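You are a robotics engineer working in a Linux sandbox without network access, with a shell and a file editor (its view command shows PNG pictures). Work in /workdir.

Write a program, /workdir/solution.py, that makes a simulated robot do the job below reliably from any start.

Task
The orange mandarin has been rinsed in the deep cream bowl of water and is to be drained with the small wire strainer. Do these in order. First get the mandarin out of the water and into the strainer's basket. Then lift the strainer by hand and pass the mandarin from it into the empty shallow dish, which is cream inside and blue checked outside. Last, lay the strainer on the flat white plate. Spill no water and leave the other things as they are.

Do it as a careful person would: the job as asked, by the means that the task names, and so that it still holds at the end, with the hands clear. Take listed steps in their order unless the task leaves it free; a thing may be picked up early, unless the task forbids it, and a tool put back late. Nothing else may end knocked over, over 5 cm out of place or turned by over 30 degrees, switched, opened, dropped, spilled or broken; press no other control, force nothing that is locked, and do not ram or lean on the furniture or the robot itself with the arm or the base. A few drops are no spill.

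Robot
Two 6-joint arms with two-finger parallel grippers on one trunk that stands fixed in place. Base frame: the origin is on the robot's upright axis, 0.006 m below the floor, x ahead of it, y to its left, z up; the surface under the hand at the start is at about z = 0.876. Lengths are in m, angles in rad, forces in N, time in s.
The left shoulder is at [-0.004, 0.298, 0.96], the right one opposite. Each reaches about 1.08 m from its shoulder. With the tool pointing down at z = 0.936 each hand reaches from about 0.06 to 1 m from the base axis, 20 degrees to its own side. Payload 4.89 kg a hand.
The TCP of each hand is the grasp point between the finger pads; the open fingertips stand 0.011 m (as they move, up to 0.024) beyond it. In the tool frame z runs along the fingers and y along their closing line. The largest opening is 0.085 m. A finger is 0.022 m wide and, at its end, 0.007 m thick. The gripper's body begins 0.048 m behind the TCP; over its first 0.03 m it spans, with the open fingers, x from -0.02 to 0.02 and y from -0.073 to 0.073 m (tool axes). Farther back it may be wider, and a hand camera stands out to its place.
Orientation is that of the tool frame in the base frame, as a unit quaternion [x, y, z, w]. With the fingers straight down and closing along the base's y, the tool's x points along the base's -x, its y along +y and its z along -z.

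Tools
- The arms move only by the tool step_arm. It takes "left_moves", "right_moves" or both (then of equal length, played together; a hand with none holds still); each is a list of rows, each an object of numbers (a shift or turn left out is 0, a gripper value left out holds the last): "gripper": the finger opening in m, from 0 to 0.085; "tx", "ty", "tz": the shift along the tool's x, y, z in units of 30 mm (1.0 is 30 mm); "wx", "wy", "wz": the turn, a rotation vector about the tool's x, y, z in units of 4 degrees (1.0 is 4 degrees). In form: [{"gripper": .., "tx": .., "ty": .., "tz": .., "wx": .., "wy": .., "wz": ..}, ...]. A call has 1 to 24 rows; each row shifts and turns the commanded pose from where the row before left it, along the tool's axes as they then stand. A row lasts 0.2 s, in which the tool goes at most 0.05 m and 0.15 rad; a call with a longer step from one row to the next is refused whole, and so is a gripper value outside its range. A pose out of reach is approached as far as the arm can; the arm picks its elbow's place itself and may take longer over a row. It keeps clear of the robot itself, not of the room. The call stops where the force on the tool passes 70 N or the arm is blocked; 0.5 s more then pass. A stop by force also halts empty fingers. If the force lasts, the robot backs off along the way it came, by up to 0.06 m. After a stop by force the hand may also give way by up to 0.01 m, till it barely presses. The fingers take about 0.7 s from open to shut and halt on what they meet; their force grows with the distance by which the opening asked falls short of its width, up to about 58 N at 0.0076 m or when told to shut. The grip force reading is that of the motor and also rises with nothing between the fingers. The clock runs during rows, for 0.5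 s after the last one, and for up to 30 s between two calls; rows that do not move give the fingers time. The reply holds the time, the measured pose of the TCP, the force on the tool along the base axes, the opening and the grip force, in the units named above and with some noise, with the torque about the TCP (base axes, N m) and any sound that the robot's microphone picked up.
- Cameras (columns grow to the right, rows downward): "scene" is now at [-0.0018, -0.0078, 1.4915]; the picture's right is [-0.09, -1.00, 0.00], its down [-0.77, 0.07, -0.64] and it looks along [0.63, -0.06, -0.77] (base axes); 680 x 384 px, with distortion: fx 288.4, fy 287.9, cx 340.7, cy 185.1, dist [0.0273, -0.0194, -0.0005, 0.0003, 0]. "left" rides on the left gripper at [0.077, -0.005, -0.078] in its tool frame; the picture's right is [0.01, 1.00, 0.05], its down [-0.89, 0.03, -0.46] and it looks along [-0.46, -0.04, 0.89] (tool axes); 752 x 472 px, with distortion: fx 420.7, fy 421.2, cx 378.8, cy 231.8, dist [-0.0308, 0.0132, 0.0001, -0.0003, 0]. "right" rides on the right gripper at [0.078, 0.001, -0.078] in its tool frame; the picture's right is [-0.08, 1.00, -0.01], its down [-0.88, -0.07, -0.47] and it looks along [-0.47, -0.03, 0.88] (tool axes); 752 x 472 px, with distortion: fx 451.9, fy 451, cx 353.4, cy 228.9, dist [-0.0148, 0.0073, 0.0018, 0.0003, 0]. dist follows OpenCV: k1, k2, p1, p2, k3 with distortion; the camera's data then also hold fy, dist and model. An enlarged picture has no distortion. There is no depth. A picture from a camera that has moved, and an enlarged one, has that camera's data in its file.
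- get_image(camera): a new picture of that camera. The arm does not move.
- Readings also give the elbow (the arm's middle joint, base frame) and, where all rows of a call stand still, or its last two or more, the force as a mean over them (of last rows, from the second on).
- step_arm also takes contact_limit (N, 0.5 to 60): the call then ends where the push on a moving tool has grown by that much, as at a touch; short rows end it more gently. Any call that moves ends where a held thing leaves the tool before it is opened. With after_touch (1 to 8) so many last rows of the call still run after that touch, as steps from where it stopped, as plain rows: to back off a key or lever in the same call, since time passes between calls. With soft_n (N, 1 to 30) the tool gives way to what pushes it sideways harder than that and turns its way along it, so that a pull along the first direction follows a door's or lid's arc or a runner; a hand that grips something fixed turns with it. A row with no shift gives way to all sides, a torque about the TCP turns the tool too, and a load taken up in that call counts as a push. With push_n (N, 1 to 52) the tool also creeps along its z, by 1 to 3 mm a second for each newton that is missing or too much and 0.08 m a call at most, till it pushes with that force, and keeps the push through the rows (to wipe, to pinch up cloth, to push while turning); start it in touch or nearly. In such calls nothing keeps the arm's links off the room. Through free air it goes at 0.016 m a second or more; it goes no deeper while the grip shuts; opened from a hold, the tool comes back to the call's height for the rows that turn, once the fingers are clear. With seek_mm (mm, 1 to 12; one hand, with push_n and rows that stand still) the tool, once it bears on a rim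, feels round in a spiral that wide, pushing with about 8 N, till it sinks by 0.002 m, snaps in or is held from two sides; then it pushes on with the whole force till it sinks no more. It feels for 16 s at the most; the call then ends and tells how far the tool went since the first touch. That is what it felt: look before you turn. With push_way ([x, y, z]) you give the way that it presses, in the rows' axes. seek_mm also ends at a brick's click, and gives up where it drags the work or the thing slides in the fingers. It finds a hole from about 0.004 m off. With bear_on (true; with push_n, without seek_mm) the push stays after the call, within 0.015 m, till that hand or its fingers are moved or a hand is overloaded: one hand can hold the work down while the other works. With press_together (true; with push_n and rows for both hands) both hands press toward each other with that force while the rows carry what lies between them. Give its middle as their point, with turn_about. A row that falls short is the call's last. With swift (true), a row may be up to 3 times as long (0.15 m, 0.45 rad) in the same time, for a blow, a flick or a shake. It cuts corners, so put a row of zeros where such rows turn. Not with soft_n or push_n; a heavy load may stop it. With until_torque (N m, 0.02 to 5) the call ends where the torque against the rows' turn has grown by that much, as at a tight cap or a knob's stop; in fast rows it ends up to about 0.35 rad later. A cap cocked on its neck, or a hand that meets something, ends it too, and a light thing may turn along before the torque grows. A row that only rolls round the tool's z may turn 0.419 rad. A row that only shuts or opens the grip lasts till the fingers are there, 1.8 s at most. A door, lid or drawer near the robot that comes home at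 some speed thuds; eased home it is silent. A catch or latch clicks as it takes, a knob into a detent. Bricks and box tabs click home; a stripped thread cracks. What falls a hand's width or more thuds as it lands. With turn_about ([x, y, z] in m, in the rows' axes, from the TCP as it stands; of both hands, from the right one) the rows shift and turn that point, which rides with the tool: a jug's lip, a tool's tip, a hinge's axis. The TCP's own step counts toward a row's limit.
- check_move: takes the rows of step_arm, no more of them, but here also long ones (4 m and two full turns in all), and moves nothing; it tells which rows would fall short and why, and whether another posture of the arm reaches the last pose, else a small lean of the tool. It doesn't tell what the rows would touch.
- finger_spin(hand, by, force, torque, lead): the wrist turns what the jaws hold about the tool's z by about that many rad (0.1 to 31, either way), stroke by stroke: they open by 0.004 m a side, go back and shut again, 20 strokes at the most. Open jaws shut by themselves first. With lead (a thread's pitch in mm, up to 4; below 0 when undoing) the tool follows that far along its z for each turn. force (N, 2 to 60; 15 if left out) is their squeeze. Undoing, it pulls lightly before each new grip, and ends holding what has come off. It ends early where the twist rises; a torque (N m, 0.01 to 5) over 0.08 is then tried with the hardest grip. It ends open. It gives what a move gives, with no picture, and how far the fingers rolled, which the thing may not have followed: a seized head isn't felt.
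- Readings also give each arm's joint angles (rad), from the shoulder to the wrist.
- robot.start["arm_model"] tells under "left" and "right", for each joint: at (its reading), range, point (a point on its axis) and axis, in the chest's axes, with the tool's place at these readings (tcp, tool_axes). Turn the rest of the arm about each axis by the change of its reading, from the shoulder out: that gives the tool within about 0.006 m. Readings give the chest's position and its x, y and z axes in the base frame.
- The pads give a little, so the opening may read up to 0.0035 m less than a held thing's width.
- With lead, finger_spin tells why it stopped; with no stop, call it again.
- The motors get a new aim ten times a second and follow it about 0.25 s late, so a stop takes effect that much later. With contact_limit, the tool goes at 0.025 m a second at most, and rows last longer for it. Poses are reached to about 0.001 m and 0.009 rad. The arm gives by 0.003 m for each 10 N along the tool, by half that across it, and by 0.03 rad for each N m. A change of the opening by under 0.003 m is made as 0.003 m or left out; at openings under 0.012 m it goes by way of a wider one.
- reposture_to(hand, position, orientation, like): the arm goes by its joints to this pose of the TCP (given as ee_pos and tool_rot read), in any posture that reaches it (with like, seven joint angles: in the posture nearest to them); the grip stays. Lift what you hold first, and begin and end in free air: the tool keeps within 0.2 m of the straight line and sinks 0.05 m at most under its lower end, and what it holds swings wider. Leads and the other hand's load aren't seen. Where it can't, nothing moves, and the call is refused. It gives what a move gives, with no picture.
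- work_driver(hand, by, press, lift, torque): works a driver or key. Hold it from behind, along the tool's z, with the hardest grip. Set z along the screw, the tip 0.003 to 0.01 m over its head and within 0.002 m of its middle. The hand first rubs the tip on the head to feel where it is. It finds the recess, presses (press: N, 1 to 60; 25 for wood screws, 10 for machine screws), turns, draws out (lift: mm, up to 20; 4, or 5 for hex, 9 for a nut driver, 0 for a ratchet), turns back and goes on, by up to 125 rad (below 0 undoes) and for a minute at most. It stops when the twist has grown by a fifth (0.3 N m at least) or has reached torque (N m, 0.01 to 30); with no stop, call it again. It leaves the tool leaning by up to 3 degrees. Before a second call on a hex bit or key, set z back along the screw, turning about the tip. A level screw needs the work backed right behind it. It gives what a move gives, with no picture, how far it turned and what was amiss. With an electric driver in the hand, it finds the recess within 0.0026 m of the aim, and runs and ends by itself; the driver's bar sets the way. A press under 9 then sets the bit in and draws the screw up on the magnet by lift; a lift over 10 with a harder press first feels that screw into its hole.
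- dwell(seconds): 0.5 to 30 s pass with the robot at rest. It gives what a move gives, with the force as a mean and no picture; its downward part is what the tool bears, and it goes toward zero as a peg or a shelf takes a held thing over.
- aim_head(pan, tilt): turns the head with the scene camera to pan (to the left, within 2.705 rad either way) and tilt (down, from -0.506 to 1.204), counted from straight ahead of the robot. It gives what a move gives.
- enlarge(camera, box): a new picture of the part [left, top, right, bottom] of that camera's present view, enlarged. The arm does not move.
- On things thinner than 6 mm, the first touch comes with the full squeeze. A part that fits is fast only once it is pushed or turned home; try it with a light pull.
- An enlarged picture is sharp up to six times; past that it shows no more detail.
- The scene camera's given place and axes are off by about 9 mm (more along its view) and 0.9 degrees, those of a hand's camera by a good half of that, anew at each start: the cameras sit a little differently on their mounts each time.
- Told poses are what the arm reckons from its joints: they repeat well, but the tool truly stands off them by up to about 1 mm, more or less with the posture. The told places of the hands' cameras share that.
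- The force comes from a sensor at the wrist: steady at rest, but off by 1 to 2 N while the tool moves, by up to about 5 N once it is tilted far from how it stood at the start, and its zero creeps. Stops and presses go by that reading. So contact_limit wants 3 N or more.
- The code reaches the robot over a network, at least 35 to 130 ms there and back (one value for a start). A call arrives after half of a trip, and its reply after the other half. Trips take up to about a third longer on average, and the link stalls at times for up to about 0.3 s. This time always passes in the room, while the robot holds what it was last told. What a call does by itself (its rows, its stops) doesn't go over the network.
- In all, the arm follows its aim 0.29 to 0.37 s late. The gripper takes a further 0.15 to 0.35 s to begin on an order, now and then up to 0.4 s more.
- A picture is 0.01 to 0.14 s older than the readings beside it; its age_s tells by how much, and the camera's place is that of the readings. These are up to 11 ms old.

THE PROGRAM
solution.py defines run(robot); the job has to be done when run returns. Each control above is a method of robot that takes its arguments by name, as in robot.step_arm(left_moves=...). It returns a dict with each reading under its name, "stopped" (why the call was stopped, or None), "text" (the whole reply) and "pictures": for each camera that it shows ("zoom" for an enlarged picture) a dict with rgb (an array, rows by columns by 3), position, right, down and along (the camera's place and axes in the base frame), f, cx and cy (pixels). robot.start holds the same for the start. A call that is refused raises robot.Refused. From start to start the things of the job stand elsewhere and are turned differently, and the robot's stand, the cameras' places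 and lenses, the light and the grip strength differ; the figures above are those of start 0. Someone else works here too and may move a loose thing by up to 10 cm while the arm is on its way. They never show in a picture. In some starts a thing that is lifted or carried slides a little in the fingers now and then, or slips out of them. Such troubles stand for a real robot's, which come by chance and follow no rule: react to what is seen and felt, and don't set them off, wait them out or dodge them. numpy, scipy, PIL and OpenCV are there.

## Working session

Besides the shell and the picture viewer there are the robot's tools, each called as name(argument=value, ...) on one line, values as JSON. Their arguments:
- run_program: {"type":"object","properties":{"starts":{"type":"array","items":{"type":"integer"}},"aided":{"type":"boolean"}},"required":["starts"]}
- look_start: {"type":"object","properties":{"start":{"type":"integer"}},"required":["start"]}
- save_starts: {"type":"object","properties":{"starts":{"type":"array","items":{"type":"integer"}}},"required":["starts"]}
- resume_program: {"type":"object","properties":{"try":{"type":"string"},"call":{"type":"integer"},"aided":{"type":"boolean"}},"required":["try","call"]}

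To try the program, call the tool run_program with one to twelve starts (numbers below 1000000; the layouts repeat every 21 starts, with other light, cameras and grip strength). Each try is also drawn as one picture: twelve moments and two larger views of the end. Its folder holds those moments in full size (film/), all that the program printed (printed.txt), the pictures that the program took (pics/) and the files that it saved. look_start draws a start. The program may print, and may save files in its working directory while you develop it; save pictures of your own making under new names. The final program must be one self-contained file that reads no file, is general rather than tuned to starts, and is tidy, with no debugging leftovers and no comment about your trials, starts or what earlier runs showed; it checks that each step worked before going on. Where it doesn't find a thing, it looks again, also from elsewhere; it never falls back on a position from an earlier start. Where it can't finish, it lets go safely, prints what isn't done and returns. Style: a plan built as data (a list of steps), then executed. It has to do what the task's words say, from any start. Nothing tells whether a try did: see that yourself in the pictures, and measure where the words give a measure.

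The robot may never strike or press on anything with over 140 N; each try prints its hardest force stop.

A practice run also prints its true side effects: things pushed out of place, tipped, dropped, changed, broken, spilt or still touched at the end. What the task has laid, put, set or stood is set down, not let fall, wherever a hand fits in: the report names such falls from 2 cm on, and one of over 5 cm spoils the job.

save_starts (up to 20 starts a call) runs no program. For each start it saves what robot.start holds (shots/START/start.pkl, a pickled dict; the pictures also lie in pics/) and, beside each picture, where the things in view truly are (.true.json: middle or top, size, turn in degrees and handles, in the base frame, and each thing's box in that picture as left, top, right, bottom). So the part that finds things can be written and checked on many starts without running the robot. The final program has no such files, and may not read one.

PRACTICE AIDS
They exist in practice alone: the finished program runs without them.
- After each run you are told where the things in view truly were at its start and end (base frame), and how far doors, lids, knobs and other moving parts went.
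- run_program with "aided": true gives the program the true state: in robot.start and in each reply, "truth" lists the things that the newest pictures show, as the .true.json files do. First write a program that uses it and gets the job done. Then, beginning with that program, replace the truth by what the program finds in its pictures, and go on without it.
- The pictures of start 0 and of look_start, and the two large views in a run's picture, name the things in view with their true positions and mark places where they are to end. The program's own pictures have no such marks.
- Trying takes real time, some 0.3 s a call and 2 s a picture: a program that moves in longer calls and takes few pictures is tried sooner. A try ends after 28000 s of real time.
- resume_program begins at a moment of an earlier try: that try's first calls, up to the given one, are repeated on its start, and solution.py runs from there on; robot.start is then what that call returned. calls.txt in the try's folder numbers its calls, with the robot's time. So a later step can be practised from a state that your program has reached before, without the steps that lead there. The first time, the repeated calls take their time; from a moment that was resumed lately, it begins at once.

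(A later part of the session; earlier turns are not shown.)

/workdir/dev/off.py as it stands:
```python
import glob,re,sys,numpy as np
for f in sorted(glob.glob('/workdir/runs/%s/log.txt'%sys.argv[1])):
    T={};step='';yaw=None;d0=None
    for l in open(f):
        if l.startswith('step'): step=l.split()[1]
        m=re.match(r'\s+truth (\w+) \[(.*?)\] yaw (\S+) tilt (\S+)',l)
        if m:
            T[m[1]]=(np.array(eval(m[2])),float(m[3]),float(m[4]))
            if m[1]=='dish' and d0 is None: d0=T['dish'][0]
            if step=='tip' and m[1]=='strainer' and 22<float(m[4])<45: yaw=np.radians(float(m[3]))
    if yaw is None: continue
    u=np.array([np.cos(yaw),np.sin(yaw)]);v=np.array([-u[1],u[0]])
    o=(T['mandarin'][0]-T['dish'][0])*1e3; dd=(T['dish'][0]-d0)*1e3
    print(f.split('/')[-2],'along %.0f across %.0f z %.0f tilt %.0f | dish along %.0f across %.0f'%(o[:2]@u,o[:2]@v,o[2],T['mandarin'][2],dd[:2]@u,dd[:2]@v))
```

run_program(starts=[1025,1026,1027,1028,1029,1030,1031,1032,1033,1034,1035,1036], aided=true)

```text
start 1025: the program ran to its end; ended at 202 s after 111 calls; force stops 0; side effects: none; picture: runs/033_start1025/film.png
truly, at the start (base frame, m): mandarin middle [0.458, 0.098, 0.892], turned -84.0 degrees; tea strainer middle [0.507, -0.33, 0.884], turned 169.0 degrees; checked dish middle [0.423, -0.081, 0.876], turned -21.0 degrees; side plate middle [0.8, 0.267, 0.871], turned -61.0 degrees; cereal bowl middle [0.458, 0.098, 0.895], turned -84.0 degrees; enamel mug middle [0.606, -0.064, 0.901], turned -154.0 degrees; tea bag middle [0.658, 0.119, 0.864]; tea bag middle [0.648, 0.054, 0.864]; sponge middle [0.586, -0.609, 0.877]; enamel mug middle [0.603, -0.197, 0.901], turned 177.0 degrees; milk pan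 middle [0.738, -0.482, 0.908], turned 94.0 degrees
truly, at the end (base frame, m): mandarin middle [0.399, -0.091, 0.888], turned -15.0 degrees; tea strainer middle [0.796, 0.274, 0.895], turned -75.0 degrees; checked dish middle [0.421, -0.083, 0.876], turned -22.0 degrees; side plate middle [0.8, 0.267, 0.871], turned -60.0 degrees; sponge middle [0.586, -0.609, 0.877]; draining board middle [0.493, -0.808, 0.866], turned -96.0 degrees; dial middle [0.712, 0.487, 0.909], turned to 0.0 degrees (shut 0.0, open 355.0)
truly, parts that move: dial turns from 0 (shut) to 355 (open) degrees: 0 at the start, 0 to 0 on the way, 0 at the end; utensil drawer slides from 0 (shut) to 360 (open) mm: 0 at the start, 0 to 0 on the way, 0 at the end; linen drawer slides from 0 (shut) to 360 (open) mm: 0 at the start, 0 to 0 on the way, 0 at the end; main switch turns from 0 (shut) to 48 (open) degrees: 48 at the start, 48 to 48 on the way, 48 at the end; water pump switch turns from 0 (shut) to 48 (open) degrees: 48 at the start, 48 to 48 on the way, 48 at the end; fridge switch turns from 0 (shut) to 48 (open) degrees: 48 at the start, 48 to 48 on the way, 48 at the end; bench light switch turns from 0 (shut) to 48 (open) degrees: 48 at the start, 48 to 48 on the way, 48 at the end; washing-up liquid pump slides from 0 (shut) to 13 (open) mm: -0 at the start, -0 to -0 on the way, -0 at the end
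Done. | cpu 14 pics 41

start 1026: the program ran to its end; ended at 173 s after 97 calls; force stops 0; side effects: none; picture: runs/033_start1026/film.png
truly, at the start (base frame, m): mandarin middle [0.466, 0.254, 0.903], turned -93.0 degrees; tea strainer middle [0.501, -0.156, 0.895], turned 96.0 degrees; checked dish middle [0.521, 0.063, 0.887], turned -77.0 degrees; side plate middle [0.784, 0.353, 0.882], turned -100.0 degrees; tea bag middle [0.647, 0.3, 0.875]; tea bag middle [0.651, 0.235, 0.875]; cereal bowl middle [0.466, 0.254, 0.906], turned -93.0 degrees; lid middle [0.972, 0.34, 1.082], turned -58.0 degrees; enamel mug middle [0.665, 0.125, 0.912], turned -166.0 degrees; washing-up liquid pump middle [0.975, 0.439, 1.043], slid to -0.0 (shut 0.0, open 0.013); dial middle [0.649, 0.692, 0.92], turned to 0.0 degrees (shut 0.0, open 355.0); kitchen timer middle [0.649, 0.692, 0.889], turned -70.0 degrees; sugar bowl lid middle [0.886, 0.181, 0.952], turned -100.0 degrees; still water bottle middle [0.972, 0.34, 0.978], turned -58.0 degrees; sugar bowl middle [0.886, 0.181, 0.906], turned -100.0 degrees; washing-up liquid bottle middle [0.982, 0.446, 0.942], turned -46.0 degrees
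truly, at the end (base frame, m): mandarin middle [0.509, 0.068, 0.899], turned 174.0 degrees; tea strainer middle [0.784, 0.361, 0.906], turned -90.0 degrees; checked dish middle [0.517, 0.065, 0.887], turned -76.0 degrees; side plate middle [0.784, 0.352, 0.882], turned -100.0 degrees; cereal bowl middle [0.491, 0.236, 0.906], turned -92.0 degrees; dial middle [0.649, 0.692, 0.92], turned to 0.0 degrees (shut 0.0, open 355.0)
truly, parts that move: washing-up liquid pump slides from 0 (shut) to 13 (open) mm: -0 at the start, -0 to -0 on the way, -0 at the end; dial turns from 0 (shut) to 355 (open) degrees: 0 at the start, 0 to 0 on the way, 0 at the end; utensil drawer slides from 0 (shut) to 360 (open) mm: 0 at the start, 0 to 0 on the way, 0 at the end; linen drawer slides from 0 (shut) to 360 (open) mm: 0 at the start, 0 to 0 on the way, 0 at the end
Done. | cpu 14 pics 40

start 1027: the program ran to its end; ended at 228 s after 124 calls; force stops 0; side effects: none; picture: runs/033_start1027/film.png
truly, at the start (base frame, m): mandarin middle [0.449, 0.269, 0.903], turned -102.0 degrees; tea strainer middle [0.381, -0.136, 0.896], turned 74.0 degrees; checked dish middle [0.454, 0.067, 0.887], turned 17.0 degrees; side plate middle [0.726, 0.503, 0.882], turned -174.0 degrees; cereal bowl middle [0.449, 0.269, 0.906], turned -102.0 degrees; tea bag middle [0.613, 0.302, 0.875]; tea bag middle [0.613, 0.237, 0.875]; enamel mug middle [0.662, 0.157, 0.912], turned 180.0 degrees; sugar bowl lid middle [0.788, 0.126, 0.944], turned -45.0 degrees; sugar bowl middle [0.788, 0.126, 0.903], turned -45.0 degrees; washing-up liquid pump middle [0.918, 0.452, 1.044], slid to -0.0 (shut 0.0, open 0.013); lid middle [0.963, 0.334, 1.082], turned -41.0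 degrees; enamel mug middle [0.723, -0.014, 0.912], turned -81.0 degrees
truly, at the end (base frame, m): mandarin middle [0.437, 0.04, 0.899], turned 0.0 degrees; tea strainer middle [0.725, 0.509, 0.906], turned -90.0 degrees; checked dish middle [0.452, 0.056, 0.887], turned 14.0 degrees; side plate middle [0.726, 0.503, 0.882], turned -174.0 degrees; cereal bowl middle [0.449, 0.269, 0.906], turned -102.0 degrees; draining board middle [0.6, -0.64, 0.877], turned -87.0 degrees; dial middle [0.63, 0.704, 0.92], turned to 0.0 degrees (shut 0.0, open 355.0); tea bag middle [0.613, 0.302, 0.875]
truly, parts that move: washing-up liquid pump slides from 0 (shut) to 13 (open) mm: -0 at the start, -0 to -0 on the way, -0 at the end; dial turns from 0 (shut) to 355 (open) degrees: 0 at the start, 0 to 0 on the way, 0 at the end; utensil drawer slides from 0 (shut) to 360 (open) mm: 0 at the start, 0 to 0 on the way, 0 at the end; linen drawer slides from 0 (shut) to 360 (open) mm: 0 at the start, 0 to 0 on the way, 0 at the end; main switch turns from 0 (shut) to 48 (open) degrees: 48 at the start, 48 to 48 on the way, 48 at the end; spray bottle trigger turns from 0 (shut) to 20 (open) degrees: -0 at the start, -0 to -0 on the way, -0 at the end
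Done. | cpu 19 pics 49

start 1028: the program ran to its end; ended at 209 s after 114 calls; force stops 0; side effects: none; picture: runs/033_start1028/film.png
truly, at the start (base frame, m): mandarin middle [0.492, 0.194, 0.9], turned -107.0 degrees; tea strainer middle [0.431, -0.297, 0.892], turned 45.0 degrees; checked dish middle [0.526, -0.021, 0.884], turned -153.0 degrees; side plate middle [0.824, 0.281, 0.879], turned 50.0 degrees; cereal bowl middle [0.492, 0.194, 0.903], turned -107.0 degrees; tea bag middle [0.668, 0.168, 0.872]; enamel mug middle [0.654, -0.076, 0.909], turned -144.0 degrees; enamel mug middle [0.753, 0.071, 0.909], turned 134.0 degrees; tea bag middle [0.674, 0.233, 0.872]; milk pan middle [0.68, -0.4, 0.917], turned 42.0 degrees; sugar bowl lid middle [0.879, 0.07, 0.947], turned -122.0 degrees; sponge middle [0.653, -0.453, 0.885]; sugar bowl middle [0.879, 0.07, 0.902], turned -122.0 degrees
truly, at the end (base frame, m): mandarin middle [0.508, -0.038, 0.896], turned 142.0 degrees; tea strainer middle [0.823, 0.288, 0.903], turned -75.0 degrees; checked dish middle [0.519, -0.025, 0.884], turned -158.0 degrees; side plate middle [0.824, 0.281, 0.879], turned 50.0 degrees; draining board middle [0.569, -0.703, 0.874], turned -92.0 degrees; cereal bowl middle [0.492, 0.194, 0.903], turned -107.0 degrees
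truly, parts that move: utensil drawer slides from 0 (shut) to 360 (open) mm: 0 at the start, 0 to 0 on the way, 0 at the end; dial turns from 0 (shut) to 355 (open) degrees: 0 at the start, 0 to 0 on the way, 0 at the end; linen drawer slides from 0 (shut) to 360 (open) mm: 0 at the start, 0 to 0 on the way, 0 at the end; washing-up liquid pump slides from 0 (shut) to 13 (open) mm: -0 at the start, -0 to -0 on the way, -0 at the end
Done. | cpu 14 pics 42

start 1029: the program ran to its end; ended at 221 s after 123 calls; force stops 0; side effects: none; picture: runs/033_start1029/film.png
truly, at the start (base frame, m): mandarin middle [0.522, 0.158, 0.907], turned -112.0 degrees; tea strainer middle [0.492, -0.244, 0.9], turned 100.0 degrees; checked dish middle [0.45, 0.006, 0.891], turned 119.0 degrees; side plate middle [0.886, 0.233, 0.886], turned -120.0 degrees; cereal bowl middle [0.522, 0.158, 0.91], turned -112.0 degrees; enamel mug middle [0.68, -0.112, 0.916], turned -172.0 degrees; enamel mug middle [0.669, 0.006, 0.916], turned 168.0 degrees; tea bag middle [0.703, 0.132, 0.879]; tea bag middle [0.713, 0.196, 0.879]
truly, at the end (base frame, m): mandarin middle [0.438, 0.01, 0.903], turned -20.0 degrees; tea strainer middle [0.882, 0.237, 0.91], turned -45.0 degrees; checked dish middle [0.452, 0.009, 0.891], turned 119.0 degrees; side plate middle [0.886, 0.233, 0.886], turned -120.0 degrees; draining board middle [0.545, -0.73, 0.881], turned -96.0 degrees; sponge middle [0.639, -0.531, 0.892]
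truly, parts that move: utensil drawer slides from 0 (shut) to 360 (open) mm: 0 at the start, 0 to 0 on the way, 0 at the end; dial turns from 0 (shut) to 355 (open) degrees: 0 at the start, 0 to 0 on the way, 0 at the end; linen drawer slides from 0 (shut) to 360 (open) mm: 0 at the start, 0 to 0 on the way, 0 at the end; main switch turns from 0 (shut) to 48 (open) degrees: 48 at the start, 48 to 48 on the way, 48 at the end; washing-up liquid pump slides from 0 (shut) to 13 (open) mm: -0 at the start, -0 to -0 on the way, -0 at the end
Done. | cpu 20 pics 50

start 1030: the program ran to its end; ended at 225 s after 114 calls; force stops 0; side effects: none; picture: runs/033_start1030/film.png
truly, at the start (base frame, m): mandarin middle [0.454, 0.226, 0.897], turned -73.0 degrees; tea strainer middle [0.408, -0.219, 0.889], turned 106.0 degrees; checked dish middle [0.405, 0.035, 0.881], turned 99.0 degrees; side plate middle [0.791, 0.32, 0.876], turned 114.0 degrees; cereal bowl middle [0.453, 0.226, 0.9], turned -73.0 degrees; milk pan middle [0.69, -0.419, 0.911], turned 30.0 degrees; tea bag middle [0.636, 0.201, 0.869]; tea bag middle [0.641, 0.266, 0.869]; enamel mug middle [0.672, 0.115, 0.906], turned 134.0 degrees; sponge middle [0.646, -0.488, 0.883]; enamel mug middle [0.705, -0.099, 0.906], turned -125.0 degrees; main switch middle [0.896, -0.316, 0.935], turned to 48.0 degrees (shut 0.0, open 48.0); sugar bowl lid middle [0.796, 0.106, 0.94], turned -133.0 degrees; water pump switch middle [0.895, -0.361, 0.935], turned to 48.0 degrees (shut 0.0, open 48.0); fridge switch middle [0.894, -0.407, 0.935], turned to 48.0 degrees (shut 0.0, open 48.0); kettle lid middle [0.93, -0.166, 0.979], turned 118.0 degrees
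truly, at the end (base frame, m): mandarin middle [0.402, 0.025, 0.893], turned -14.0 degrees; tea strainer middle [0.792, 0.327, 0.9], turned -90.0 degrees; checked dish middle [0.403, 0.036, 0.881], turned 99.0 degrees; side plate middle [0.791, 0.32, 0.876], turned 114.0 degrees; draining board middle [0.559, -0.672, 0.871], turned -91.0 degrees; cereal bowl middle [0.453, 0.226, 0.9], turned -73.0 degrees; sponge middle [0.646, -0.488, 0.883]
truly, parts that move: main switch turns from 0 (shut) to 48 (open) degrees: 48 at the start, 48 to 48 on the way, 48 at the end; water pump switch turns from 0 (shut) to 48 (open) degrees: 48 at the start, 48 to 48 on the way, 48 at the end; fridge switch turns from 0 (shut) to 48 (open) degrees: 48 at the start, 48 to 48 on the way, 48 at the end; bench light switch turns from 0 (shut) to 48 (open) degrees: 48 at the start, 48 to 48 on the way, 48 at the end; linen drawer slides from 0 (shut) to 360 (open) mm: 0 at the start, 0 to 0 on the way, 0 at the end; utensil drawer slides from 0 (shut) to 360 (open) mm: 0 at the start, 0 to 0 on the way, 0 at the end; dial turns from 0 (shut) to 355 (open) degrees: 0 at the start, 0 to 0 on the way, 0 at the end; washing-up liquid pump slides from 0 (shut) to 13 (open) mm: -0 at the start, -0 to -0 on the way, -0 at the end
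Done. | cpu 16 pics 42

start 1031: the program ran to its end; ended at 173 s after 92 calls; force stops 0; side effects: none; picture: runs/033_start1031/film.png
truly, at the start (base frame, m): mandarin middle [0.533, 0.229, 0.9], turned -91.0 degrees; tea strainer middle [0.57, -0.173, 0.892], turned 39.0 degrees; checked dish middle [0.442, 0.051, 0.884], turned 17.0 degrees; side plate middle [0.792, 0.435, 0.879], turned -40.0 degrees; cereal bowl middle [0.533, 0.229, 0.903], turned -91.0 degrees; enamel mug middle [0.671, 0.124, 0.909], turned 163.0 degrees; tea bag middle [0.699, 0.283, 0.872]; tea bag middle [0.697, 0.218, 0.872]
truly, at the end (base frame, m): mandarin middle [0.438, 0.065, 0.896], turned 32.0 degrees; tea strainer middle [0.792, 0.427, 0.902], turned 91.0 degrees; checked dish middle [0.439, 0.048, 0.884], turned 19.0 degrees; side plate middle [0.793, 0.435, 0.879], turned -40.0 degrees; cereal bowl middle [0.533, 0.229, 0.903], turned -91.0 degrees; draining board middle [0.654, -0.657, 0.874], turned -89.0 degrees
truly, parts that move: utensil drawer slides from 0 (shut) to 360 (open) mm: 0 at the start, 0 to 0 on the way, 0 at the end; dial turns from 0 (shut) to 355 (open) degrees: 0 at the start, 0 to 0 on the way, 0 at the end; linen drawer slides from 0 (shut) to 360 (open) mm: 0 at the start, 0 to 0 on the way, 0 at the end; washing-up liquid pump slides from 0 (shut) to 13 (open) mm: -0 at the start, -0 to -0 on the way, -0 at the end; spray bottle trigger turns from 0 (shut) to 20 (open) degrees: -0 at the start, -0 to -0 on the way, -0 at the end
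Done. | cpu 12 pics 37

start 1032: the program ran to its end; ended at 218 s after 119 calls; force stops 0; side effects: none; picture: runs/033_start1032/film.png
truly, at the start (base frame, m): mandarin middle [0.457, 0.22, 0.906], turned -83.0 degrees; tea strainer middle [0.532, -0.269, 0.899], turned -171.0 degrees; checked dish middle [0.5, -0.066, 0.89], turned 22.0 degrees; side plate middle [0.676, 0.406, 0.885], turned 159.0 degrees; cereal bowl middle [0.457, 0.22, 0.909], turned -83.0 degrees; sponge middle [0.61, -0.455, 0.891]; milk pan middle [0.796, -0.359, 0.924], turned 46.0 degrees; enamel mug middle [0.664, 0.078, 0.915], turned 143.0 degrees; tea bag middle [0.642, 0.181, 0.878]; enamel mug middle [0.71, -0.06, 0.915], turned -169.0 degrees; tea bag middle [0.646, 0.246, 0.878]; main switch middle [0.904, -0.334, 0.944], turned to 48.0 degrees (shut 0.0, open 48.0); water pump switch middle [0.904, -0.379, 0.944], turned to 48.0 degrees (shut 0.0, open 48.0); linen drawer middle [0.498, -0.254, 0.746], slid to 0.0 (shut 0.0, open 0.36); kettle lid middle [0.919, -0.138, 0.988], turned 153.0 degrees; fridge switch middle [0.903, -0.425, 0.944], turned to 48.0 degrees (shut 0.0, open 48.0)
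truly, at the end (base frame, m): mandarin middle [0.491, -0.063, 0.902], turned -18.0 degrees; tea strainer middle [0.676, 0.413, 0.909], turned -90.0 degrees; checked dish middle [0.503, -0.064, 0.89], turned 22.0 degrees; side plate middle [0.676, 0.406, 0.885], turned 159.0 degrees; draining board middle [0.569, -0.692, 0.88], turned -90.0 degrees; cereal bowl middle [0.457, 0.22, 0.909], turned -83.0 degrees; sponge middle [0.61, -0.455, 0.891]
truly, parts that move: main switch turns from 0 (shut) to 48 (open) degrees: 48 at the start, 48 to 48 on the way, 48 at the end; water pump switch turns from 0 (shut) to 48 (open) degrees: 48 at the start, 48 to 48 on the way, 48 at the end; linen drawer slides from 0 (shut) to 360 (open) mm: 0 at the start, 0 to 0 on the way, 0 at the end; fridge switch turns from 0 (shut) to 48 (open) degrees: 48 at the start, 48 to 48 on the way, 48 at the end; bench light switch turns from 0 (shut) to 48 (open) degrees: 48 at the start, 48 to 48 on the way, 48 at the end; dial turns from 0 (shut) to 355 (open) degrees: 0 at the start, 0 to 0 on the way, 0 at the end; utensil drawer slides from 0 (shut) to 360 (open) mm: 0 at the start, 0 to 0 on the way, 0 at the end; aisle light switch turns from 0 (shut) to 48 (open) degrees: -0 at the start, -0 to -0 on the way, -0 at the end
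Done. | cpu 19 pics 48

start 1033: the program ran to its end; ended at 215 s after 115 calls; force stops 0; side effects: none; picture: runs/033_start1033/film.png
truly, at the start (base frame, m): mandarin middle [0.493, 0.228, 0.9], turned -97.0 degrees; tea strainer middle [0.455, -0.2, 0.893], turned 156.0 degrees; checked dish middle [0.415, 0.047, 0.885], turned 176.0 degrees; side plate middle [0.781, 0.356, 0.879], turned 150.0 degrees; cereal bowl middle [0.493, 0.228, 0.903], turned -97.0 degrees; tea bag middle [0.645, 0.291, 0.872]; tea bag middle [0.644, 0.226, 0.872]; enamel mug middle [0.679, 0.134, 0.909], turned -174.0 degrees; enamel mug middle [0.671, -0.027, 0.909], turned -131.0 degrees; sponge middle [0.647, -0.431, 0.886]; milk pan middle [0.735, -0.305, 0.916], turned 133.0 degrees; linen drawer middle [0.526, -0.217, 0.74], slid to 0.0 (shut 0.0, open 0.36); sugar bowl lid middle [0.875, 0.132, 0.941], turned -68.0 degrees; kettle lid middle [0.905, -0.097, 0.982], turned 63.0 degrees; lid middle [0.998, 0.32, 1.079], turned -119.0 degrees; stove kettle middle [0.899, -0.109, 0.961], turned 63.0 degrees
truly, at the end (base frame, m): mandarin middle [0.404, 0.044, 0.897], turned -6.0 degrees; tea strainer middle [0.781, 0.365, 0.903], turned -89.0 degrees; checked dish middle [0.408, 0.037, 0.885], turned 178.0 degrees; side plate middle [0.781, 0.356, 0.879], turned 150.0 degrees; cereal bowl middle [0.493, 0.228, 0.903], turned -97.0 degrees; draining board middle [0.621, -0.65, 0.874], turned -87.0 degrees; dial middle [0.623, 0.694, 0.917], turned to 0.0 degrees (shut 0.0, open 355.0)
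truly, parts that move: linen drawer slides from 0 (shut) to 360 (open) mm: 0 at the start, 0 to 0 on the way, 0 at the end; dial turns from 0 (shut) to 355 (open) degrees: 0 at the start, 0 to 0 on the way, 0 at the end; utensil drawer slides from 0 (shut) to 360 (open) mm: 0 at the start, 0 to 0 on the way, 0 at the end; washing-up liquid pump slides from 0 (shut) to 13 (open) mm: -0 at the start, -0 to -0 on the way, -0 at the end; spray bottle trigger turns from 0 (shut) to 20 (open) degrees: -0 at the start, -0 to -0 on the way, -0 at the end
Done. | cpu 15 pics 43

start 1034: the program ran to its end; ended at 203 s after 112 calls; force stops 0; side effects: none; picture: runs/033_start1034/film.png
truly, at the start (base frame, m): mandarin middle [0.457, 0.228, 0.906], turned -90.0 degrees; tea strainer middle [0.455, -0.231, 0.898], turned 153.0 degrees; checked dish middle [0.43, 0.038, 0.89], turned -72.0 degrees; side plate middle [0.786, 0.272, 0.885], turned -80.0 degrees; cereal bowl middle [0.457, 0.229, 0.909], turned -90.0 degrees; sponge middle [0.72, -0.442, 0.891]; enamel mug middle [0.651, -0.013, 0.915], turned -170.0 degrees; enamel mug middle [0.668, 0.147, 0.915], turned 153.0 degrees; tea bag middle [0.647, 0.22, 0.878]; tea bag middle [0.644, 0.285, 0.878]; milk pan middle [0.831, -0.348, 0.924], turned 102.0 degrees; linen drawer middle [0.552, -0.229, 0.745], slid to 0.0 (shut 0.0, open 0.36); kettle lid middle [0.938, -0.14, 0.988], turned 87.0 degrees
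truly, at the end (base frame, m): mandarin middle [0.403, 0.019, 0.902], turned 0.0 degrees; tea strainer middle [0.786, 0.28, 0.909], turned -90.0 degrees; checked dish middle [0.423, 0.031, 0.89], turned -71.0 degrees; side plate middle [0.785, 0.272, 0.885], turned -80.0 degrees; cereal bowl middle [0.457, 0.229, 0.909], turned -90.0 degrees; dial middle [0.618, 0.664, 0.923], turned to 0.0 degrees (shut 0.0, open 355.0); kitchen timer middle [0.618, 0.664, 0.892], turned -102.0 degrees; draining board middle [0.669, -0.657, 0.88], turned -84.0 degrees
truly, parts that move: linen drawer slides from 0 (shut) to 360 (open) mm: 0 at the start, 0 to 0 on the way, 0 at the end; dial turns from 0 (shut) to 355 (open) degrees: 0 at the start, 0 to 0 on the way, 0 at the end; utensil drawer slides from 0 (shut) to 360 (open) mm: 0 at the start, 0 to 0 on the way, 0 at the end; washing-up liquid pump slides from 0 (shut) to 13 (open) mm: -0 at the start, -0 to -0 on the way, -0 at the end
Done. | cpu 15 pics 42

start 1035: the program ran to its end; ended at 169 s after 92 calls; force stops 0; side effects: none; picture: runs/033_start1035/film.png
truly, at the start (base frame, m): mandarin middle [0.489, 0.149, 0.892], turned -94.0 degrees; tea strainer middle [0.431, -0.289, 0.885], turned 174.0 degrees; checked dish middle [0.396, -0.112, 0.877], turned -91.0 degrees; side plate middle [0.818, 0.19, 0.871], turned -69.0 degrees; cereal bowl middle [0.489, 0.149, 0.895], turned -94.0 degrees; milk pan middle [0.691, -0.408, 0.91], turned 90.0 degrees; sponge middle [0.597, -0.511, 0.88]; enamel mug middle [0.637, -0.017, 0.901], turned 172.0 degrees; tea bag middle [0.641, 0.122, 0.864]; kettle lid middle [0.825, -0.268, 0.974], turned 131.0 degrees; tea bag middle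 [0.651, 0.186, 0.864]; main switch middle [0.854, -0.416, 0.931], turned to 48.0 degrees (shut 0.0, open 48.0); water pump switch middle [0.849, -0.461, 0.931], turned to 48.0 degrees (shut 0.0, open 48.0); stove kettle middle [0.834, -0.278, 0.953], turned 131.0 degrees; fridge switch middle [0.844, -0.506, 0.931], turned to 48.0 degrees (shut 0.0, open 48.0); bench light switch middle [0.839, -0.552, 0.931], turned to 48.0 degrees (shut 0.0, open 48.0)
truly, at the end (base frame, m): mandarin middle [0.38, -0.125, 0.889], turned -13.0 degrees; tea strainer middle [0.813, 0.184, 0.895], turned 61.0 degrees; checked dish middle [0.392, -0.112, 0.877], turned -92.0 degrees; side plate middle [0.818, 0.19, 0.871], turned -69.0 degrees; draining board middle [0.487, -0.741, 0.867], turned -96.0 degrees; sponge middle [0.597, -0.511, 0.88]
truly, parts that move: main switch turns from 0 (shut) to 48 (open) degrees: 48 at the start, 48 to 48 on the way, 48 at the end; water pump switch turns from 0 (shut) to 48 (open) degrees: 48 at the start, 48 to 48 on the way, 48 at the end; fridge switch turns from 0 (shut) to 48 (open) degrees: 48 at the start, 48 to 48 on the way, 48 at the end; bench light switch turns from 0 (shut) to 48 (open) degrees: 48 at the start, 48 to 48 on the way, 48 at the end; aisle light switch turns from 0 (shut) to 48 (open) degrees: -0 at the start, -0 to -0 on the way, -0 at the end; utensil drawer slides from 0 (shut) to 360 (open) mm: 0 at the start, 0 to 0 on the way, 0 at the end; dial turns from 0 (shut) to 355 (open) degrees: 0 at the start, 0 to 0 on the way, 0 at the end; linen drawer slides from 0 (shut) to 360 (open) mm: 0 at the start, 0 to 0 on the way, 0 at the end
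Done. | cpu 13 pics 37

start 1036: the program ran to its end; ended at 227 s after 119 calls; force stops 0; side effects: mug was pushed out of place; picture: runs/033_start1036/film.png
truly, at the start (base frame, m): mandarin middle [0.434, 0.284, 0.905], turned -96.0 degrees; tea strainer middle [0.547, -0.17, 0.898], turned 116.0 degrees; checked dish middle [0.386, 0.007, 0.89], turned -87.0 degrees; side plate middle [0.69, 0.476, 0.884], turned 162.0 degrees; cereal bowl middle [0.434, 0.284, 0.908], turned -96.0 degrees; enamel mug middle [0.61, 0.164, 0.914], turned 155.0 degrees; tea bag middle [0.62, 0.254, 0.878]; tea bag middle [0.619, 0.319, 0.878]; sponge middle [0.67, -0.387, 0.892]; milk pan middle [0.736, -0.287, 0.923], turned 116.0 degrees; enamel mug middle [0.729, 0.018, 0.914], turned -178.0 degrees; sugar bowl lid middle [0.858, 0.175, 0.95], turned -83.0 degrees; linen drawer middle [0.509, -0.191, 0.745], slid to 0.0 (shut 0.0, open 0.36); sugar bowl middle [0.858, 0.175, 0.907], turned -83.0 degrees; kettle lid middle [0.898, -0.029, 0.987], turned 89.0 degrees
truly, at the end (base frame, m): mandarin middle [0.369, -0.009, 0.902], turned -110.0 degrees; tea strainer middle [0.695, 0.484, 0.908], turned -121.0 degrees; checked dish middle [0.38, 0.003, 0.89], turned -89.0 degrees; side plate middle [0.69, 0.476, 0.884], turned 162.0 degrees; cereal bowl middle [0.434, 0.284, 0.908], turned -96.0 degrees; draining board middle [0.611, -0.623, 0.88], turned -86.0 degrees; tea bag middle [0.619, 0.319, 0.878]; left igniter button middle [0.501, -0.886, 0.871], slid to -0.0 (shut 0.0, open 0.003)
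truly, parts that move: linen drawer slides from 0 (shut) to 360 (open) mm: 0 at the start, 0 to 0 on the way, 0 at the end; left igniter button slides from 0 (shut) to 3 (open) mm: -0 at the start, -0 to -0 on the way, -0 at the end; utensil drawer slides from 0 (shut) to 360 (open) mm: 0 at the start, 0 to 0 on the way, 0 at the end; dial turns from 0 (shut) to 355 (open) degrees: 0 at the start, 0 to 0 on the way, 0 at the end; main switch turns from 0 (shut) to 48 (open) degrees: 48 at the start, 48 to 48 on the way, 48 at the end; water pump switch turns from 0 (shut) to 48 (open) degrees: 48 at the start, 48 to 48 on the way, 48 at the end; fridge switch turns from 0 (shut) to 48 (open) degrees: 48 at the start, 48 to 48 on the way, 48 at the end; bench light switch turns from 0 (shut) to 48 (open) degrees: 48 at the start, 48 to 48 on the way, 48 at the end
MOVED enamel mug [-6.0 28.0 0.0] | Done. | cpu 16 pics 44
```

```bash
cd /workdir; grep -v " pic \|  grip " runs/033_start1036/log.txt | grep -B16 -A4 "MOVED" | cut -c1-170; echo; grep -v " pic \|  grip " runs/033_start1026/log.txt | awk '/truth bowl/{c++} {a[NR]=$0} c==2&&!s{s=NR} END{for(i=s-9;i<s+14;i++)print a[i]}' | cut -c1-170; python3 dev/off.py '033*'
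```

```text
  spot strainer False  [(0.21, 1.0), (0.35, 1.0), (0.37, 1.01), (0.23, 1.0), (0.1, 1.0), (0.38, 1.0)]
    #97 t181 left rows 7 [0.5649, -0.073, 1.0598] w 0.0404 0.0 F [-0.6, -0.6, -0.2] q6 1.011 
  spot strainer True [566.1 -71.7 899.0] err [0.1 1.3 1.0] ypr [-147.0 -15.0 4.1] [(0.22, 1.0), (0.15, 1.0), (0.85, 1.01), (0.03, 1.0), (0.18, 1.01), (0.85, 1.01)]
  choose the strainer left 0.16 of 25
    #99 t184 left rows 6 [0.608, -0.0442, 0.963] w 0.0404 0.0 F [-0.9, -0.2, 0.7] q6 0.956 
  spot strainer True [567.3 -71.1 896.5] err [1.3 1.9 -1.5] ypr [-146.0 -16.2 -7.4] [(0.91, 1.01), (0.93, 0.99)]
    #101 t188 left rows 13 [0.5918, -0.0554, 0.9039] w 0.0404 0.0 F [-0.7, 0.1, 0.6] q6 0.984 
  spot strainer True [566.9 -71.7 896.4] err [0.9 1.3 -1.6] ypr [-145.5 -16.8 -13.2] [(0.92, 1.0), (0.87, 0.99)]
    #103 t190 left rows 6 [0.5919, -0.0554, 0.9038] w 0.018 21.3 F [-0.5, -0.1, 0.6] q6 0.984 
    #104 t191 left rows 1 [0.5919, -0.0554, 0.9038] w 0.018 44.4 F [-0.7, -0.1, 0.6] q6 0.984 
      truth strainer [0.566, -0.073, 0.924] yaw -147.0 tilt 3
    #105 t193 left rows 6 [0.592, -0.0554, 0.9297] w 0.018 43.3 F [-0.9, -0.3, 0.0] q6 0.984 
step: lay the strainer on the plate
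  choose the plate left 0.06 of 23
  carry strainer low 5 12 12 12 12 12 12 12 12 12 12 [(36, 'enamel mug'), (43, 'enamel mug'), (64, 'sugar bowl lid')]
      truth strainer [0.715, 0.311, 0.999] yaw -126.0 tilt 45
MOVED enamel mug [-6.0 28.0 0.0]
    #107 t199 left rows 24 [0.7326, 0.3348, 1.027] w 0.018 43.6 F [-0.7, -0.8, -0.5] q6 0.75 
      truth strainer [0.685, 0.479, 0.998] yaw -118.0 tilt 52
    #108 t202 left rows 9 [0.698, 0.5031, 1.0281] w 0.018 43.2 F [0.2, -1.3, -0.5] q6 0.637 
  spot plate True [689.6 475.6 894.6] err [-0.4 -0.4 10.6] [(0.97, 1.0)]

      truth mandarin [0.528, 0.056, 0.929] yaw -95.0 tilt 34
      truth strainer [0.563, 0.022, 0.939] yaw 135.0 tilt 43
    #74 t120 left rows 1 [0.5734, 0.0102, 0.9651] w 0.018 32.0 F [-0.9, -0.2, -2.1] q6 -0.339 
      truth mandarin [0.541, 0.043, 0.938] yaw -109.0 tilt 67
      truth strainer [0.566, 0.018, 0.973] yaw 135.0 tilt 76
    #75 t125 left rows 24 [0.5652, 0.0184, 1.0029] w 0.018 32.0 F [-1.6, 0.0, -1.9] q6 -0.297 
      truth mandarin [0.509, 0.068, 0.899] yaw 174.0 tilt 177
      truth strainer [0.553, 0.03, 0.984] yaw -44.0 tilt 102
      truth dish [0.517, 0.065, 0.887] yaw -76.0 tilt 0
      truth bowl [0.465, 0.259, 0.919] yaw -96.0 tilt 31
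    #76 t130 left rows 19 [0.5418, 0.0401, 1.0105] w 0.018 31.7 F [-1.8, 0.0, 0.1] q6 -0.138 
      truth strainer [0.552, 0.031, 1.044] yaw -44.0 tilt 102
      truth bowl [0.491, 0.236, 0.906] yaw -92.0 tilt 0
    #77 t133 left rows 13 [0.5415, 0.0409, 1.0707] w 0.018 31.7 F [-1.8, -0.5, -0.1] q6 -0.138 
      truth strainer [0.523, 0.06, 0.997] yaw 135.0 tilt 23
    #78 t137 left rows 18 [0.5392, 0.0428, 1.0157] w 0.018 32.2 F [0.2, -0.1, -0.3] q6 -0.332 
  carry strainer low 9 9 9 9 9 9 9 9 9 9 9 [(55, 'cereal bowl'), (63, 'checked dish'), (83, 'enamel mug')]
      truth strainer [0.438, -0.025, 0.997] yaw 135.0 tilt 22
    #79 t140 left rows 9 [0.4539, -0.0414, 1.0158] w 0.018 31.2 F [0.1, 0.4, -0.4] q6 -0.14 
  spot dish True [516.5 65.4 901.8] err [-0.5 0.4 14.8] [(0.98, 1.0)]
  spot mandarin True [512.2 70.3 898.8] err [3.2 2.3 -0.2] in dish [(0.98, 1.0)]
step: take the strainer in a hand that reaches the plate
step: lay the strainer on the plate
033_start1025 along 23 across -4 z 12 tilt 177 | dish along 3 across 1
033_start1026 along 8 across 4 z 12 tilt 177 | dish along 4 across 1
033_start1027 along 22 across 1 z 12 tilt 177 | dish along 9 across 7
033_start1028 along 14 across 9 z 12 tilt 177 | dish along 8 across 2
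033_start1029 along 12 across -8 z 12 tilt 177 | dish along -3 across -2
033_start1030 along 11 across -1 z 12 tilt 177 | dish along -1 across -2
033_start1031 along 17 across 1 z 12 tilt 177 | dish along -3 across 3
033_start1032 along 10 across -7 z 12 tilt 177 | dish along -4 across -0
033_start1033 along -4 across -7 z 12 tilt 177 | dish along 12 across -2
033_start1034 along 20 across -12 z 12 tilt 177 | dish along 9 across -3
033_start1035 along 18 across 1 z 12 tilt 177 | dish along 3 across -3
033_start1036 along 14 across -8 z 12 tilt 177 | dish along 5 across -5
```

```bash
cd /workdir; awk '/step: lift the strainer/{f=1} f{print; n++} n>42{exit}' runs/033_start1026/log.txt | grep -v " pic \|truth mand" | cut -c1-150; grep -A22 "step: lay" runs/033_start1036/log.txt | tail -15 | cut -c1-170; ls runs/033_start1026/film runs/033_start1036/film; grep -h "  grip str" runs/03[0-3]*/log.txt | awk '{print int(substr($6,2)/5)*5}' | sort -n | uniq -c | tr '\n' ';'
```

```text
step: lift the strainer
    #54 t90 left rows 1 [0.5126, -0.1503, 1.125] w 0.0404 0.0 F [0.1, 0.0, -0.3] q6 -0.737 
  choose the strainer left 4.03 of 2
    #55 t92 left rows 8 [0.5018, -0.2052, 0.962] w 0.0404 0.0 F [0.9, 0.5, 0.3] q6 -0.705 
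  spot strainer True [501.0 -153.3 895.6] err [-1.0 0.7 -0.4] ypr [95.7 -13.0 -1.3] [(0.93, 1.0), (0.93, 0.99)]
  choose the strainer left 5.76 of 1
    #57 t94 left rows 4 [0.4969, -0.2066, 0.96] w 0.0404 0.0 F [1.1, -0.2, 0.6] q6 -0.822 
  spot strainer True [501.0 -153.2 895.4] err [-1.0 0.8 -0.6] ypr [95.5 -13.1 0.1] [(0.96, 1.0), (0.96, 1.0)]
    #59 t98 left rows 13 [0.5022, -0.1832, 0.9048] w 0.0404 0.2 F [1.2, -0.1, 1.2] q6 -0.845 
  spot strainer True [500.9 -153.7 894.8] err [-1.1 0.3 -1.2] ypr [95.9 -12.6 -1.2] [(0.97, 1.0), (0.97, 1.0)]
      truth strainer [0.508, -0.155, 0.896] yaw 80.0 tilt 2
    #61 t101 left rows 6 [0.5022, -0.1833, 0.9049] w 0.018 18.3 F [1.2, 0.0, 1.1] q6 -0.845 
    #62 t103 left rows 1 [0.5022, -0.1833, 0.9049] w 0.018 31.4 F [1.4, 0.1, 1.2] q6 -0.845 
      truth strainer [0.509, -0.155, 0.921] yaw 80.0 tilt 2
    #63 t104 left rows 6 [0.5028, -0.1836, 0.9298] w 0.018 31.4 F [0.7, 0.2, -1.1] q6 -0.846 
  grip strainer [71.1 -0.5 17.4] [3.2 0.2 0.9] err [-1.2 -0.1 1.6] [(1.0, 1.0)]
step: tip the mandarin into the dish
  choose the dish left 0.13 of 10
  carry strainer low 5 5 6 6 5 5 5 5 5 6 7 [(23, 'checked dish'), (57, 'cereal bowl'), (74, 'enamel mug')]
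      truth strainer [0.515, 0.059, 0.963] yaw 135.0 tilt 22
    #65 t109 left rows 17 [0.531, 0.0418, 0.981] w 0.018 31.4 F [-0.1, -0.1, -0.9] q6 -0.323 
  grip strainer [71.1 -0.5 17.4] [3.2 0.2 0.9] err [-1.3 0.3 1.2] [(1.0, 1.0)]
  spot dish True [520.3 63.6 901.8] err [-0.7 0.6 14.8] [(0.95, 1.0)]
  choose the dish left 0.06 of 10
  carry strainer low 6 [(27, 'checked dish'), (53, 'cereal bowl'), (68, 'enamel mug')]
      truth strainer [0.523, 0.061, 0.961] yaw 135.0 tilt 23
    #67 t111 left rows 4 [0.5399, 0.0446, 0.9801] w 0.018 32.6 F [-0.3, -0.4, -1.4] q6 -0.33 
  grip strainer [71.1 -0.5 17.4] [3.2 0.2 0.9] err [-0.5 -0.2 2.1] [(1.0, 1.0)]
  spot dish True [520.2 63.3 901.8] err [-0.8 0.3 14.8] [(0.94, 1.0)]
  grip strainer [71.1 -0.5 17.4] [3.2 0.2 0.9] err [-0.5 0.8 2.1] [(1.0, 1.0)]
      truth strainer [0.562, 0.021, 0.98] yaw 135.0 tilt 42
    #109 pic 42 left
  grip strainer [59.6 -1.2 56.7] [38.1 0.7 -0.6] err [0.9 0.9 5.1] [(0.64, 1.0), (0.65, 1.0), (0.44, 1.0), (0.46, 1.0), (0.37, 1.0), (0.57, 1.0)]
  spot plate True [689.6 475.6 894.6] err [-0.4 -0.4 10.6] [(0.97, 1.0)]
      truth strainer [0.691, 0.478, 0.978] yaw -120.0 tilt 17
    #110 t208 left rows 24 [0.7105, 0.5119, 0.987] w 0.018 43.6 F [-0.4, -1.5, 0.9] q6 0.379 
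      truth strainer [0.69, 0.478, 0.924] yaw -120.0 tilt 17
    #111 t211 left rows 11 [0.7101, 0.5127, 0.9333] w 0.018 43.9 F [-1.3, -2.3, 0.3] q6 0.379 
      truth strainer [0.69, 0.478, 0.917] yaw -120.0 tilt 17
    #112 t213 left rows 24 [0.7097, 0.5124, 0.9267] w 0.018 43.5 F [-1.1, -1.7, 1.9] q6 0.377 stopped in row 9 (left hand): the force on the tool changed by as much as wa
      truth strainer [0.695, 0.484, 0.908] yaw -121.0 tilt 5
    #113 t216 left rows 5 [0.7102, 0.5125, 0.9264] w 0.0372 0.1 F [-1.0, -1.4, -0.3] q6 0.374 
    #114 t217 left rows 1 [0.7102, 0.5125, 0.9263] w 0.04 0.1 F [-1.0, -1.4, 0.0] q6 0.374 
    #115 t219 left rows 7 [0.7212, 0.532, 0.947] w 0.04 0.0 F [-1.9, -2.2, -0.6] q6 0.361 
    #116 t221 left rows 5 [0.7213, 0.5315, 0.9966] w 0.04 0.0 F [-1.1, -1.7, 0.1] q6 0.361 
  choose the viewpoint left 0.26 of 39
runs/033_start1026/film:
00_0s.png
01_12s.png
02_26s.png
03_34s.png
04_44s.png
05_56s.png
06_78s.png
07_90s.png
08_111s.png
09_133s.png
10_148s.png
11_173s.png

runs/033_start1036/film:
00_0s.png
01_12s.png
02_33s.png
03_34s.png
04_49s.png
05_69s.png
06_96s.png
07_114s.png
08_139s.png
09_170s.png
10_202s.png
11_227s.png
     34 0;     50 5;    103 10;     92 15;     70 20;     18 25;      6 30;      2 35;
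```

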